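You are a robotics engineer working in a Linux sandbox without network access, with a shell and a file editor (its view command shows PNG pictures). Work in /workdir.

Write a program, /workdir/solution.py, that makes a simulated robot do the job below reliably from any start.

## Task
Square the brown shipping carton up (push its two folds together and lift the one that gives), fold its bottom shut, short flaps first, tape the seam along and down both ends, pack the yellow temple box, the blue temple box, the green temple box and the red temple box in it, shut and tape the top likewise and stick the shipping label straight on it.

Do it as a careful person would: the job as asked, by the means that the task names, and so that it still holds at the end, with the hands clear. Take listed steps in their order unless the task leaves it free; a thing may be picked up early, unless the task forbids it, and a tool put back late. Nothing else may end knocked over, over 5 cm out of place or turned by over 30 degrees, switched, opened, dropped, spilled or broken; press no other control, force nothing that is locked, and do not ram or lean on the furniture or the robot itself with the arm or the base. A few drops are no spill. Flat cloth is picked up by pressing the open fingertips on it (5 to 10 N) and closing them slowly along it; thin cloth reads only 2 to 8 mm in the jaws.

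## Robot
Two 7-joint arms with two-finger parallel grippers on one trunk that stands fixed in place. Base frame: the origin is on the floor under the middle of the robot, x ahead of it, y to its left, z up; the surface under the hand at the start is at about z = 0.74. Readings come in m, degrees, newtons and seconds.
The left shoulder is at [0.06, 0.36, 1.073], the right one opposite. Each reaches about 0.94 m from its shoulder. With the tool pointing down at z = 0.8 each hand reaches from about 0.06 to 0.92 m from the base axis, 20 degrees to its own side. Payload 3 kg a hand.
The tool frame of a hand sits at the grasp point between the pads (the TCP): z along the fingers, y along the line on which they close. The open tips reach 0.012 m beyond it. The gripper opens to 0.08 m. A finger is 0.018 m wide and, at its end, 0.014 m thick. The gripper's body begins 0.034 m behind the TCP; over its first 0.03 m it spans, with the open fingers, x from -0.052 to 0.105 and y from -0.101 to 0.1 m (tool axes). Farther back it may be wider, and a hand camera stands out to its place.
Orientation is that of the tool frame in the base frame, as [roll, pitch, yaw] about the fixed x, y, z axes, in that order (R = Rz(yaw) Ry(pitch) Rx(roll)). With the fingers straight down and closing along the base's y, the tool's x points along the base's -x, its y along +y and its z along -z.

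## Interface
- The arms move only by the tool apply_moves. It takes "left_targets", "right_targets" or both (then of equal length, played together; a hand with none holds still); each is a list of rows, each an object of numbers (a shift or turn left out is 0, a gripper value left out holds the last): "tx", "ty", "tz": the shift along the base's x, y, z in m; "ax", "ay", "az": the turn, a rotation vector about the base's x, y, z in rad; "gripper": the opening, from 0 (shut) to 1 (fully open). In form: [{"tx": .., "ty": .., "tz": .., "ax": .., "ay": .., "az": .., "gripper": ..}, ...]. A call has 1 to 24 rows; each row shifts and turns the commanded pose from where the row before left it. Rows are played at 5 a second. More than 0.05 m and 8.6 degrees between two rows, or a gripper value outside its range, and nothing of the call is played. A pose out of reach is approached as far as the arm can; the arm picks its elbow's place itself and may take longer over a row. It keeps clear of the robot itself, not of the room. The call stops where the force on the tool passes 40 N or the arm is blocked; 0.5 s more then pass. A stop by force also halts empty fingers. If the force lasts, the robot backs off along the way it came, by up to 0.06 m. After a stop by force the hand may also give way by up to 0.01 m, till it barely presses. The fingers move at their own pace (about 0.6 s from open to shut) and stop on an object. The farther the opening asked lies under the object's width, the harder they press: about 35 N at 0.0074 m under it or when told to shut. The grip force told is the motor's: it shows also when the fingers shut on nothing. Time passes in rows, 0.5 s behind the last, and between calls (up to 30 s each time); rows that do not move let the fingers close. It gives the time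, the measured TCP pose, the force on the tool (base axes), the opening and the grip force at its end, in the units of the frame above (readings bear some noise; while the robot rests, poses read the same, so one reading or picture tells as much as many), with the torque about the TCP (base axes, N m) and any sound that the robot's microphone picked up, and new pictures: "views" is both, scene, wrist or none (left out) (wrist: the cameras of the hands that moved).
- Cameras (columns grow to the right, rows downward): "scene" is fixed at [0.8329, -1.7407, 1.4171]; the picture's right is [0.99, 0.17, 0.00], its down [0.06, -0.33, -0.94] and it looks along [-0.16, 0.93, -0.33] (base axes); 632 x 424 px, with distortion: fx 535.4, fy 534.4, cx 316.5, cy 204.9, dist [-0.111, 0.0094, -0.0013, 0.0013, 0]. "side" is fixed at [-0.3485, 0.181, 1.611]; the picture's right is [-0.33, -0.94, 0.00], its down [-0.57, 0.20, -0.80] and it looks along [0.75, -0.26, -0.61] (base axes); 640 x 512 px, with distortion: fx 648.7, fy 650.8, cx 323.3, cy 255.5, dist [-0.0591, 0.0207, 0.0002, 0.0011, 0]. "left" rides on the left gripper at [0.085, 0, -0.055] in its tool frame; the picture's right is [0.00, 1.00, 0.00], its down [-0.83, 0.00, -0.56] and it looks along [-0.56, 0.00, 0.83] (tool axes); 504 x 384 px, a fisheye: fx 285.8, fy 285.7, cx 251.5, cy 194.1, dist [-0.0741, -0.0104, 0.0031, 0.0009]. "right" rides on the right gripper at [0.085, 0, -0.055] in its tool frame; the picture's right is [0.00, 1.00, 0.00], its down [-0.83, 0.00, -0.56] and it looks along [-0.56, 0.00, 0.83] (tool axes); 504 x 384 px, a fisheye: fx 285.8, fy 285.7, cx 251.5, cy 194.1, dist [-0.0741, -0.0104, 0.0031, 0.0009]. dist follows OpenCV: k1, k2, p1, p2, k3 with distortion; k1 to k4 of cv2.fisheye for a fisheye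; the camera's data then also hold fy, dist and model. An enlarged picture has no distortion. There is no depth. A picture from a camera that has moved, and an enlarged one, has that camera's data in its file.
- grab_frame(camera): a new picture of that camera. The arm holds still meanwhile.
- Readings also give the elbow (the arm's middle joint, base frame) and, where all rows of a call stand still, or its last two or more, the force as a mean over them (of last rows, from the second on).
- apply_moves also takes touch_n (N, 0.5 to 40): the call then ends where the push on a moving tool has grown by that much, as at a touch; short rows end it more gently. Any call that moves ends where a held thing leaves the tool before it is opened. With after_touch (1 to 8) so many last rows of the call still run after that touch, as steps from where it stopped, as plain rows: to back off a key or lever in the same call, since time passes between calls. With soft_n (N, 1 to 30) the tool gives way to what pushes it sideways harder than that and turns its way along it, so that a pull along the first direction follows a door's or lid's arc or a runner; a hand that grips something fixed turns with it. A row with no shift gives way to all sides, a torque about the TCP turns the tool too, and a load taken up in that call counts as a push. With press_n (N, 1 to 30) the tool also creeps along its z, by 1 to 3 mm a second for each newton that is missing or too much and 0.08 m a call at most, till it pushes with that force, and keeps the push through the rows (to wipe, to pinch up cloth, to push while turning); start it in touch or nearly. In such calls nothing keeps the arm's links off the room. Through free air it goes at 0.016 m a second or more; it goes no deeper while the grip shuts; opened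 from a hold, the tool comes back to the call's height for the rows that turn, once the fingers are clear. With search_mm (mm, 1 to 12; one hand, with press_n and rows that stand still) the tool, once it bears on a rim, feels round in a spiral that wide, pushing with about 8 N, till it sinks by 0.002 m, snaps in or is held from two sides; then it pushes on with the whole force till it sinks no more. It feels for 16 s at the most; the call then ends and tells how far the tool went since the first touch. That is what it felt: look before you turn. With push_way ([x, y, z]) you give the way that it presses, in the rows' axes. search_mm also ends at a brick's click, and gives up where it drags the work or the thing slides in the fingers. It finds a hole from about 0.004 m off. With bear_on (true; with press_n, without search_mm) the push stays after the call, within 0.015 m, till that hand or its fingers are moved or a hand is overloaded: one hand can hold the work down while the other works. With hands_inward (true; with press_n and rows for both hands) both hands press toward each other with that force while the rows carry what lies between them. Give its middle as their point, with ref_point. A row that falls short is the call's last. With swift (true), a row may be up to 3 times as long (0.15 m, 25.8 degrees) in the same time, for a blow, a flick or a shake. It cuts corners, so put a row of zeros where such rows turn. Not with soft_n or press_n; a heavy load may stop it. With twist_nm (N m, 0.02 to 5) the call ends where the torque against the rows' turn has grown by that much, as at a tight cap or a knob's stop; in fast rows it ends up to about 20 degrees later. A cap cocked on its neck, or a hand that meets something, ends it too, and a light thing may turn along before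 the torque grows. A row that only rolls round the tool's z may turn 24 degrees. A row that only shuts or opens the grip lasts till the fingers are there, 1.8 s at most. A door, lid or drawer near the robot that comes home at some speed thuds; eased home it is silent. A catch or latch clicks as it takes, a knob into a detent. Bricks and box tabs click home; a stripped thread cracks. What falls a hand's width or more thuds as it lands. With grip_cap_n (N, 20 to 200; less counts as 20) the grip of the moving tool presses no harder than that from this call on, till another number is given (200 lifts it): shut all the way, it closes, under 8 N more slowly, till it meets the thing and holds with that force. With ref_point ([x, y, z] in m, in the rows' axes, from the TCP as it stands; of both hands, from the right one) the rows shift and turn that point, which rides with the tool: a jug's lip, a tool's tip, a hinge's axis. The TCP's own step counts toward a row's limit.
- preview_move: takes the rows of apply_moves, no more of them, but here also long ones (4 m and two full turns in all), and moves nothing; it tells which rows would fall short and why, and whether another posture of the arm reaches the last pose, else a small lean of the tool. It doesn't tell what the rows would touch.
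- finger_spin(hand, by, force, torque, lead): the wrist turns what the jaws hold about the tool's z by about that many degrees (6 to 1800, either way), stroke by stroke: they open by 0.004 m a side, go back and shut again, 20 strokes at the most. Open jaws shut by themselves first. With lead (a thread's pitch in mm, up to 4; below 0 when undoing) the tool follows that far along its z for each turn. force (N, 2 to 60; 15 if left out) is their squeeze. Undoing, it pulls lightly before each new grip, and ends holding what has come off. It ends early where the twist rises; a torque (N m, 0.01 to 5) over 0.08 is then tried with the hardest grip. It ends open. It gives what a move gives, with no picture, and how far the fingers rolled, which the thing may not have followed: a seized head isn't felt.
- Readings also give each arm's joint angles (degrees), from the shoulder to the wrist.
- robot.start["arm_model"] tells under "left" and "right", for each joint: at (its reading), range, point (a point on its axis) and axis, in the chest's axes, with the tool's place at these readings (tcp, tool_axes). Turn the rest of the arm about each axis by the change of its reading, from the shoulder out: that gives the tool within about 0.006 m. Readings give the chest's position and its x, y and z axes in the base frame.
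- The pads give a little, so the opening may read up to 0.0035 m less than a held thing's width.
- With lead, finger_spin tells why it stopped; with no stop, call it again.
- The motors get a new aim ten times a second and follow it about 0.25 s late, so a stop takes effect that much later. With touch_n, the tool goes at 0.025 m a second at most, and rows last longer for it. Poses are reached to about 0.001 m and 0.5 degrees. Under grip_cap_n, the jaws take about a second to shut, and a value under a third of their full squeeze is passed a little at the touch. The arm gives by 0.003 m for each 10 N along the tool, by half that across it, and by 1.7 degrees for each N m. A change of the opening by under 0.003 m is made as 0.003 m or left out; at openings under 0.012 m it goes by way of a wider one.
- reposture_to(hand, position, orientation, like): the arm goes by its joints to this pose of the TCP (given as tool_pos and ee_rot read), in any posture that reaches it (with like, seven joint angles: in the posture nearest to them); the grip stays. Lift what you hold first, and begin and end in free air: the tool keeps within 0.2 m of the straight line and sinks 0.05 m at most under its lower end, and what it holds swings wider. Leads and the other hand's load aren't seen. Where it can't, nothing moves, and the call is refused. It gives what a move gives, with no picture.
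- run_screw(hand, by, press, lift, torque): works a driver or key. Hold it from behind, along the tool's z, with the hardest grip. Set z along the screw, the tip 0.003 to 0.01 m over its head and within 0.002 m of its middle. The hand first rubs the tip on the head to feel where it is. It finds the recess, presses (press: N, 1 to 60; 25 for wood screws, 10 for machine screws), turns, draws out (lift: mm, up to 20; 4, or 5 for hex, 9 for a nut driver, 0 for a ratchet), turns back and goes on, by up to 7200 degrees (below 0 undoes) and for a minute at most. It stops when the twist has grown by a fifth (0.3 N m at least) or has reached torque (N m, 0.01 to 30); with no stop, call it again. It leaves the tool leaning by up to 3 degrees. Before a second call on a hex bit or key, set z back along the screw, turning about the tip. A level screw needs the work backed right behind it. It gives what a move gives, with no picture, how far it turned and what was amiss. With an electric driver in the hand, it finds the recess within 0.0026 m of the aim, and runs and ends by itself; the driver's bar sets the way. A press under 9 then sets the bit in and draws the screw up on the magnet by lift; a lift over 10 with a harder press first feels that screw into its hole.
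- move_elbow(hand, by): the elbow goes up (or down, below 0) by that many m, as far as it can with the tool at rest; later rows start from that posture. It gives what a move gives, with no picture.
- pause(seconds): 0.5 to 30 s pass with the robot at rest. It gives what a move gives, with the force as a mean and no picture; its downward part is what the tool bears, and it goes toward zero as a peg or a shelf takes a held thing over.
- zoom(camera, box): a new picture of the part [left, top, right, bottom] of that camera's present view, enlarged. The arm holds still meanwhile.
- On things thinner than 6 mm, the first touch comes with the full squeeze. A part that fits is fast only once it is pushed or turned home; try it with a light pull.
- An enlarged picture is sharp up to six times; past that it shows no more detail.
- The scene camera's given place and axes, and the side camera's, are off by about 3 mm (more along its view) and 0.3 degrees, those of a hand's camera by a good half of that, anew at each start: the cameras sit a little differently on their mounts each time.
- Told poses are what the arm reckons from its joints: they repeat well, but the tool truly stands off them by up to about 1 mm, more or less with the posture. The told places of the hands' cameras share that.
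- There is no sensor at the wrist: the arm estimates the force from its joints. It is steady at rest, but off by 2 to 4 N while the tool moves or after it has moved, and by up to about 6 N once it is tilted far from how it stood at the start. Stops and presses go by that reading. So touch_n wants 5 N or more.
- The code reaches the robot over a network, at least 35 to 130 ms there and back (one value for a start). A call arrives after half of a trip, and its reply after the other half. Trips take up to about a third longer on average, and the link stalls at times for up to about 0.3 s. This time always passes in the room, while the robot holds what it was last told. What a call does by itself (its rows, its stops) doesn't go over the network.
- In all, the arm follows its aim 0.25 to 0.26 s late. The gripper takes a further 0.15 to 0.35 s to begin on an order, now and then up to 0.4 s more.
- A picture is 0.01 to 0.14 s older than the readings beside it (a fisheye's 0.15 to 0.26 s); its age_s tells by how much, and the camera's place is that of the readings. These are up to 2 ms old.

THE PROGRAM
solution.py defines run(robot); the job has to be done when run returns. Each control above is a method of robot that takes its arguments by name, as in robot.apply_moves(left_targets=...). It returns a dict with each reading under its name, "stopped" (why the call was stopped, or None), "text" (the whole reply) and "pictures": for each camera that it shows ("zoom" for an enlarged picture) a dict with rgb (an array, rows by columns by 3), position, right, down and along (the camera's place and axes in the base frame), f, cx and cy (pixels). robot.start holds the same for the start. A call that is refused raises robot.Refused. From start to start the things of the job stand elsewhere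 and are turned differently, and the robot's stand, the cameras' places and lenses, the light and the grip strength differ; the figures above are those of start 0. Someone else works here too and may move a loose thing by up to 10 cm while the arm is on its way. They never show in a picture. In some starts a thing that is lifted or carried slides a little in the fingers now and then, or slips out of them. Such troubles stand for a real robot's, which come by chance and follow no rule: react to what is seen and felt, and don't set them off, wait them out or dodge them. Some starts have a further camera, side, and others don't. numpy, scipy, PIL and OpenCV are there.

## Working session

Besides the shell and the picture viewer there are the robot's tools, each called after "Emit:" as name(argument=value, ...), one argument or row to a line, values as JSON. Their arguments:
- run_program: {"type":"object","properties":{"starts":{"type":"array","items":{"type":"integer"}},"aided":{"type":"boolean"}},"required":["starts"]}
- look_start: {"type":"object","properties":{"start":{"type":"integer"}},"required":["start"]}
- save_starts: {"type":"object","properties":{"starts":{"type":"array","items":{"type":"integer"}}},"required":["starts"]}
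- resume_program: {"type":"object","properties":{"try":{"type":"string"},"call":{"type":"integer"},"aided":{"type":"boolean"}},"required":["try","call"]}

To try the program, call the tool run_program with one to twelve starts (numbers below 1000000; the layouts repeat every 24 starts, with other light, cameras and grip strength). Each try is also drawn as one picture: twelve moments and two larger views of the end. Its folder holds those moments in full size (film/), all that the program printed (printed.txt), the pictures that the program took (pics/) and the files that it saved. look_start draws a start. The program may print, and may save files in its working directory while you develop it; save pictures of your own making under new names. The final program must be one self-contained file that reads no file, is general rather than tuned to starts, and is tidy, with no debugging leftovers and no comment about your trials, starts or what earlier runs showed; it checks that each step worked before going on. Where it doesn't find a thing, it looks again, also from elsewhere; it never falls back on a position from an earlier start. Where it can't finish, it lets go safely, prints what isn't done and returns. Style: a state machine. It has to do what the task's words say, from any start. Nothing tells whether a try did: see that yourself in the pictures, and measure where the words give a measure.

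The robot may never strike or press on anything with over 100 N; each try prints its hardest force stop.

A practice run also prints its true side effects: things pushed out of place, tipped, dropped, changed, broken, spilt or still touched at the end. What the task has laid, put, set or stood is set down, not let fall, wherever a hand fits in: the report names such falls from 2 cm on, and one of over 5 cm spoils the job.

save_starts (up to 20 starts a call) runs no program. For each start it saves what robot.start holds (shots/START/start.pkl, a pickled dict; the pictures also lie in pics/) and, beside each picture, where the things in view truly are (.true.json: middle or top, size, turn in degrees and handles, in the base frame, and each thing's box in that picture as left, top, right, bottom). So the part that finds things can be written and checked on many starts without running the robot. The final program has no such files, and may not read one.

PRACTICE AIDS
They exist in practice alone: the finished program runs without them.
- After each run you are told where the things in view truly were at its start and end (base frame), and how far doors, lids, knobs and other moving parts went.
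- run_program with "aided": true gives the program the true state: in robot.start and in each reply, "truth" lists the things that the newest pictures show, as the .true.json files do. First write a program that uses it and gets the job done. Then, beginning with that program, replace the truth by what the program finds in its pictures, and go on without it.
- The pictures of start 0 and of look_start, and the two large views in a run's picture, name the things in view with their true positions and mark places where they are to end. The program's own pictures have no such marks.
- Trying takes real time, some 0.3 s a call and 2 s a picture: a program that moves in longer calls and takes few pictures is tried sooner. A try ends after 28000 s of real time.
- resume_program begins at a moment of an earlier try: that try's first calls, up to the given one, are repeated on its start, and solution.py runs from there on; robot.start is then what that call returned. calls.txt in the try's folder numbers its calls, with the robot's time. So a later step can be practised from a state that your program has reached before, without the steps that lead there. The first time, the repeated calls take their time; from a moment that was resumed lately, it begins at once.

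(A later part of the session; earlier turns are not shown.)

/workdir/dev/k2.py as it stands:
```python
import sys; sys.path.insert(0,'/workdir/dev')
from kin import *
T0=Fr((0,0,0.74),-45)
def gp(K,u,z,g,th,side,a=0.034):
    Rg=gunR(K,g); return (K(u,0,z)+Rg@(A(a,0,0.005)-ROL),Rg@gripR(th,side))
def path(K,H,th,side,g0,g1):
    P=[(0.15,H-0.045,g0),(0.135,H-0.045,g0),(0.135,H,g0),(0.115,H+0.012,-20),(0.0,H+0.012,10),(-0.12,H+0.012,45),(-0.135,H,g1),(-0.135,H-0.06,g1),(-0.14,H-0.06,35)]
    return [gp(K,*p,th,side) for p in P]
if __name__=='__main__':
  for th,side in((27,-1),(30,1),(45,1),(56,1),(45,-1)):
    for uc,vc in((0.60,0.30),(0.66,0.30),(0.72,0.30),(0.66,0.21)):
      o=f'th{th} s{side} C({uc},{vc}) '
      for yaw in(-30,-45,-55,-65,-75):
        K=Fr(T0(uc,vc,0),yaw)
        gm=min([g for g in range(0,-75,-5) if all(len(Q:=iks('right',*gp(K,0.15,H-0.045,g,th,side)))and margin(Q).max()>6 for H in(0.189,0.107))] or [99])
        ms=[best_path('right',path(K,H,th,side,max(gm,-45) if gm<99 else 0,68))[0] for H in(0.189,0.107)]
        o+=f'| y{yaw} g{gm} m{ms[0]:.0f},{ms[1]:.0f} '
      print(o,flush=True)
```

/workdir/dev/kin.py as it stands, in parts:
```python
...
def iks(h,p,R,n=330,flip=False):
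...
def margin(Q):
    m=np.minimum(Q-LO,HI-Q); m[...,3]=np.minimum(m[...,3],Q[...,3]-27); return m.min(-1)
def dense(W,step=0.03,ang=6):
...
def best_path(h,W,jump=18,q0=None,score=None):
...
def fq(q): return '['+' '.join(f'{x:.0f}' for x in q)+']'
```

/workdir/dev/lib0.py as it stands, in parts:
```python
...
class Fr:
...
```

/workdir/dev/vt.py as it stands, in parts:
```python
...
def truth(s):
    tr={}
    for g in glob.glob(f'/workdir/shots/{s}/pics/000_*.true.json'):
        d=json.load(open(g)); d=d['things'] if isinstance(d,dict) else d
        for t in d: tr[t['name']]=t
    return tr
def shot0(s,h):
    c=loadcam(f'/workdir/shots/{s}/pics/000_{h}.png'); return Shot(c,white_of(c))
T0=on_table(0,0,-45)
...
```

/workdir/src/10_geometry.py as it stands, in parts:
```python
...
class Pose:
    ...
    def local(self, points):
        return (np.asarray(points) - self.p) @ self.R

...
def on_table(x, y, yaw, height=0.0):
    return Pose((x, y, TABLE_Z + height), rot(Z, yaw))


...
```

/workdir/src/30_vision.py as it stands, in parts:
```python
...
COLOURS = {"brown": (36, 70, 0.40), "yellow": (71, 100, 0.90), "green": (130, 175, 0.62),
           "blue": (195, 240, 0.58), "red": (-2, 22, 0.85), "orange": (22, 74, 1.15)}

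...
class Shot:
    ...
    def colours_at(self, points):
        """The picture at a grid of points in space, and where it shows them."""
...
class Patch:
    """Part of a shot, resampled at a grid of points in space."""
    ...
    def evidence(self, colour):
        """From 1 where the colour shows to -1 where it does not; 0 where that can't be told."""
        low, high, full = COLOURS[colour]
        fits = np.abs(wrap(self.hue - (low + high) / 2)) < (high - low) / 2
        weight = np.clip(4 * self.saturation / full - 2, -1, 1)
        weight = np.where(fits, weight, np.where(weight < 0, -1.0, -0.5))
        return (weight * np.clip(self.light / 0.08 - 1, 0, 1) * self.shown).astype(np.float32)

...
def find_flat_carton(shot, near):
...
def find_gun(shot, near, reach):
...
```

View /workdir/dev/m.png

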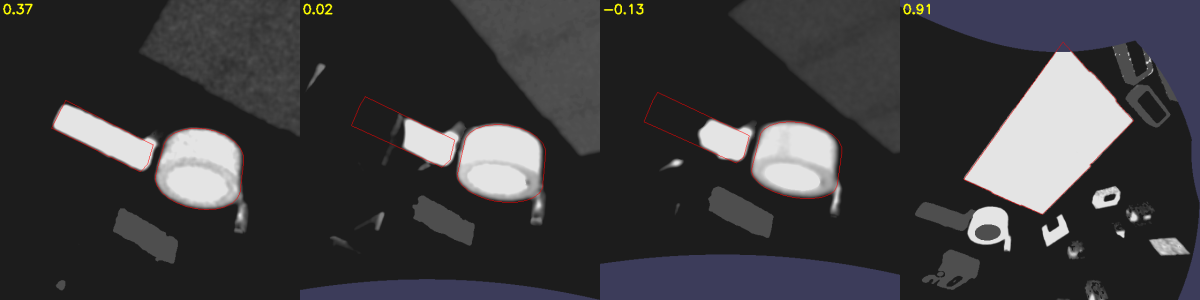

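```bash
cd /workdir/src; python3 - <<'E'
s=open('30_vision.py').read()
s=s.replace('"orange": (22, 74, 1.15)}','"orange": (22, 74, 1.02)}')
s=s.replace('''        weight = np.where(fits, weight, np.where(weight < 0, -1.0, -0.5))
''','''        weight = np.where(fits, weight * (self.saturation < 1.8 * full), np.where(weight < 0, -1.0, -0.5))
''')
open('30_vision.py','w').write(s)
E
cd ../dev; cat > t1.py <<'E'
import vt
from vt import *
vt.FINGER_ROW=375
out={}
for s in range(24):
    tr=truth(s); R=shot0(s,'right'); o=f'{s:2d}'
    F=find_flat_carton(R,vec(.6,-.25)); n=len(LOG)
    find_gun(R,vec(.9,-.45),.35)
    G=on_table(*LOG[n][2][0],.029) if len(LOG)>n else None
    if G and F: o+=f' G T{(T0.local(G.p)[:2]*1000).round(0)} {G.yaw:.0f} rad{np.hypot(*(G.p-SHOULDER["right"])[:2]):.2f} rearF{(F.local(G(-.06,0,0))[:2]*1000).round(0)} roll{(F.local(G(.13,.027,0))[:2]*1000).round(0)} {G.yaw-F.yaw:.0f} s{LOG[n][2][1]:.1f}'
    print(o,flush=True); out[s]=(F and (*F.p[:2],F.yaw),G and (*G.p[:2],G.yaw))
pickle.dump(out,open('lay.pkl','wb'))
E
python3 t1.py
```

```text
 0 G T[1046.  227.] 67 rad0.87 rearF[ 443. -166.] roll[380.  15.] 101 s-0.3
 1 G T[1069.  163.] 54 rad0.86 rearF[ 468. -125.] roll[385.  48.] 108 s0.1
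 2 G T[1020.  260.] 54 rad0.86 rearF[ 452. -135.] roll[394.  48.] 99 s-0.0
 3 G T[1045.  275.] 71 rad0.89 rearF[ 495. -116.] roll[389.  44.] 116 s-0.1
 4 G T[1020.  214.] 55 rad0.84 rearF[ 461. -105.] roll[382.  70.] 106 s-0.0
 5 G T[1021.  262.] 54 rad0.86 rearF[ 417. -122.] roll[391.  68.] 90 s0.1
 6 G T[1182.  454.] 155 rad1.11 rearF[586. 194.] roll[417. 102.] 201 s-0.2
 7 G T[1081.  311.] 91 rad0.94 rearF[548. -70.] roll[393.  43.] 136 s-0.3
 8 G T[1077.  216.] 56 rad0.89 rearF[ 461. -134.] roll[399.  48.] 101 s0.0
 9 G T[1011.  210.] 54 rad0.83 rearF[471. -77.] roll[373.  88.] 113 s0.1
10 G T[1023.  264.] 54 rad0.87 rearF[ 457. -134.] roll[399.  49.] 100 s0.5
11 G T[1019.  257.] 54 rad0.86 rearF[ 411. -120.] roll[387.  70.] 89 s0.3
12 G T[1021.  265.] 54 rad0.87 rearF[ 417. -186.] roll[398.   5.] 88 s0.5
13
14
15
16 G T[1080.  450.] 154 rad1.03 rearF[564. 132.] roll[393.  45.] 199 s-0.3
17 G T[1026.  261.] 56 rad0.87 rearF[ 461. -133.] roll[398.  48.] 101 s-0.0
18 G T[1069.  294.] 79 rad0.92 rearF[529. -94.] roll[398.  47.] 125 s-0.3
19 G T[1087.  453.] 154 rad1.03 rearF[568. 138.] roll[398.  49.] 200 s-0.2
20 G T[1068.  210.] 55 rad0.88 rearF[ 386. -187.] roll[377.   5.] 84 s-0.0
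21 G T[1020.  263.] 55 rad0.86 rearF[ 454. -135.] roll[396.  48.] 100 s-0.0
22 G T[1036.  267.] 60 rad0.88 rearF[476. -56.] roll[396. 119.] 106 s-0.1
23
```

```bash
cd /workdir/dev; sed -i 's/Q\[...,3\]-27)/Q[...,3]-45)/' kin.py; cat > k4.py <<'E'
from k2 import *
th,side=30,-1
for uc,vc in((0.62,0.305),(0.66,0.305),(0.70,0.305),(0.66,0.205),(0.70,0.205)):
  o=f'C({uc},{vc}) '
  for yaw in(-55,-65,-75,-85):
    K=Fr(T0(uc,vc,0),yaw)
    gm=min([g for g in range(0,-75,-5) if all(len(Q:=iks('right',*gp(K,0.15,H-0.06,g,th,side)))and margin(Q).max()>8 for H in(0.189,0.107))] or [99])
    ms=[best_path('right',path(K,H,th,side,max(gm,-50) if gm<99 else 0,g1)) for H,g1 in((0.189,85),(0.107,72))]
    o+=f'| y{yaw} g{gm} m{ms[0][0]:.0f},{ms[1][0]:.0f} '
    if (uc,vc,yaw)==(0.66,0.305,-75): keep=ms
  print(o,flush=True)
for m,P in keep: print([fq(q) for q in P[::max(1,len(P)//6)]])
E
python3 k4.py
```

```text
C(0.62,0.305) | y-55 g-60 m31,23 | y-65 g-70 m39,31 | y-75 g-70 m37,22 | y-85 g-70 m35,11 
C(0.66,0.305) | y-55 g-50 m15,11 | y-65 g-70 m39,29 | y-75 g-70 m39,26 | y-85 g-70 m37,23 
C(0.7,0.305) | y-55 g-35 m19,14 | y-65 g-55 m27,24 | y-75 g-70 m40,30 | y-85 g-70 m36,20 
C(0.66,0.205) | y-55 g-60 m16,13 | y-65 g-70 m25,23 | y-75 g-70 m31,29 | y-85 g-70 m1,21 
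C(0.7,0.205) | y-55 g-45 m14,8 | y-65 g-65 m26,21 | y-75 g-70 m34,29 | y-85 g-70 m39,24 
['[-78 58 67 103 40 26 -56]', '[-87 57 82 119 -28 7 -8]', '[-84 45 92 123 -107 18 63]', '[-63 26 97 127 -113 46 72]', '[-10 37 66 119 -122 86 56]', '[13 44 44 113 -125 92 57]', '[-26 26 70 124 -116 60 78]']
['[-78 72 68 102 26 21 -55]', '[-84 71 75 117 -34 5 -10]', '[-82 66 84 121 -119 21 60]', '[-69 48 90 130 -130 43 77]', '[-32 44 80 126 -127 77 69]', '[-1 57 59 114 -136 99 57]', '[-21 47 68 124 -132 79 76]']
```

```bash
cd /workdir/dev; cat > t2.py <<'E'
from vt import *
import vt; vt.FINGER_ROW=375
ims=[]
for s in(0,6,13,20):
    tr=truth(s); t=tr['shipping label']; L=on_table(*t['centre'][:2],t['yaw'],0.075); S=shot0(s,'left')
    st=np.arange(-.15,.15,.001); x,y=np.meshgrid(st,-st); P=Patch(S,L(np.dstack([x,y,0*x]))); rgb,_=S.colours_at(P.points)
    ims.append(rgb[...,::-1].astype(np.uint8)); f=tr['label feeder']; print(L.local(f['centre']),f['size'],P.light[150,120],P.light[[20,280],[20,280]],np.percentile(P.light[100:200,115:185],[10,50,90]))
cv2.imwrite('m.png',np.hstack(ims))
E
python3 t2.py
```

```text
[ 0.0003  0.0256 -0.038 ] [0.12, 0.118, 0.075] 1.066200628513243 [0.7246 0.6185] [0.7495 1.005  1.1131]
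[-0.0005  0.0255 -0.038 ] [0.12, 0.118, 0.075] 1.1027928539830396 [0.9016 0.6427] [0.7709 1.0913 1.2188]
[-0.0007  0.0262 -0.038 ] [0.12, 0.118, 0.075] 1.028517444681677 [0.9088 0.7302] [0.8175 1.1438 1.2527]
[-0.0011  0.0259 -0.038 ] [0.12, 0.118, 0.075] 1.008075311317207 [0.9081 0.5143] [0.7174 1.0024 1.1144]
```

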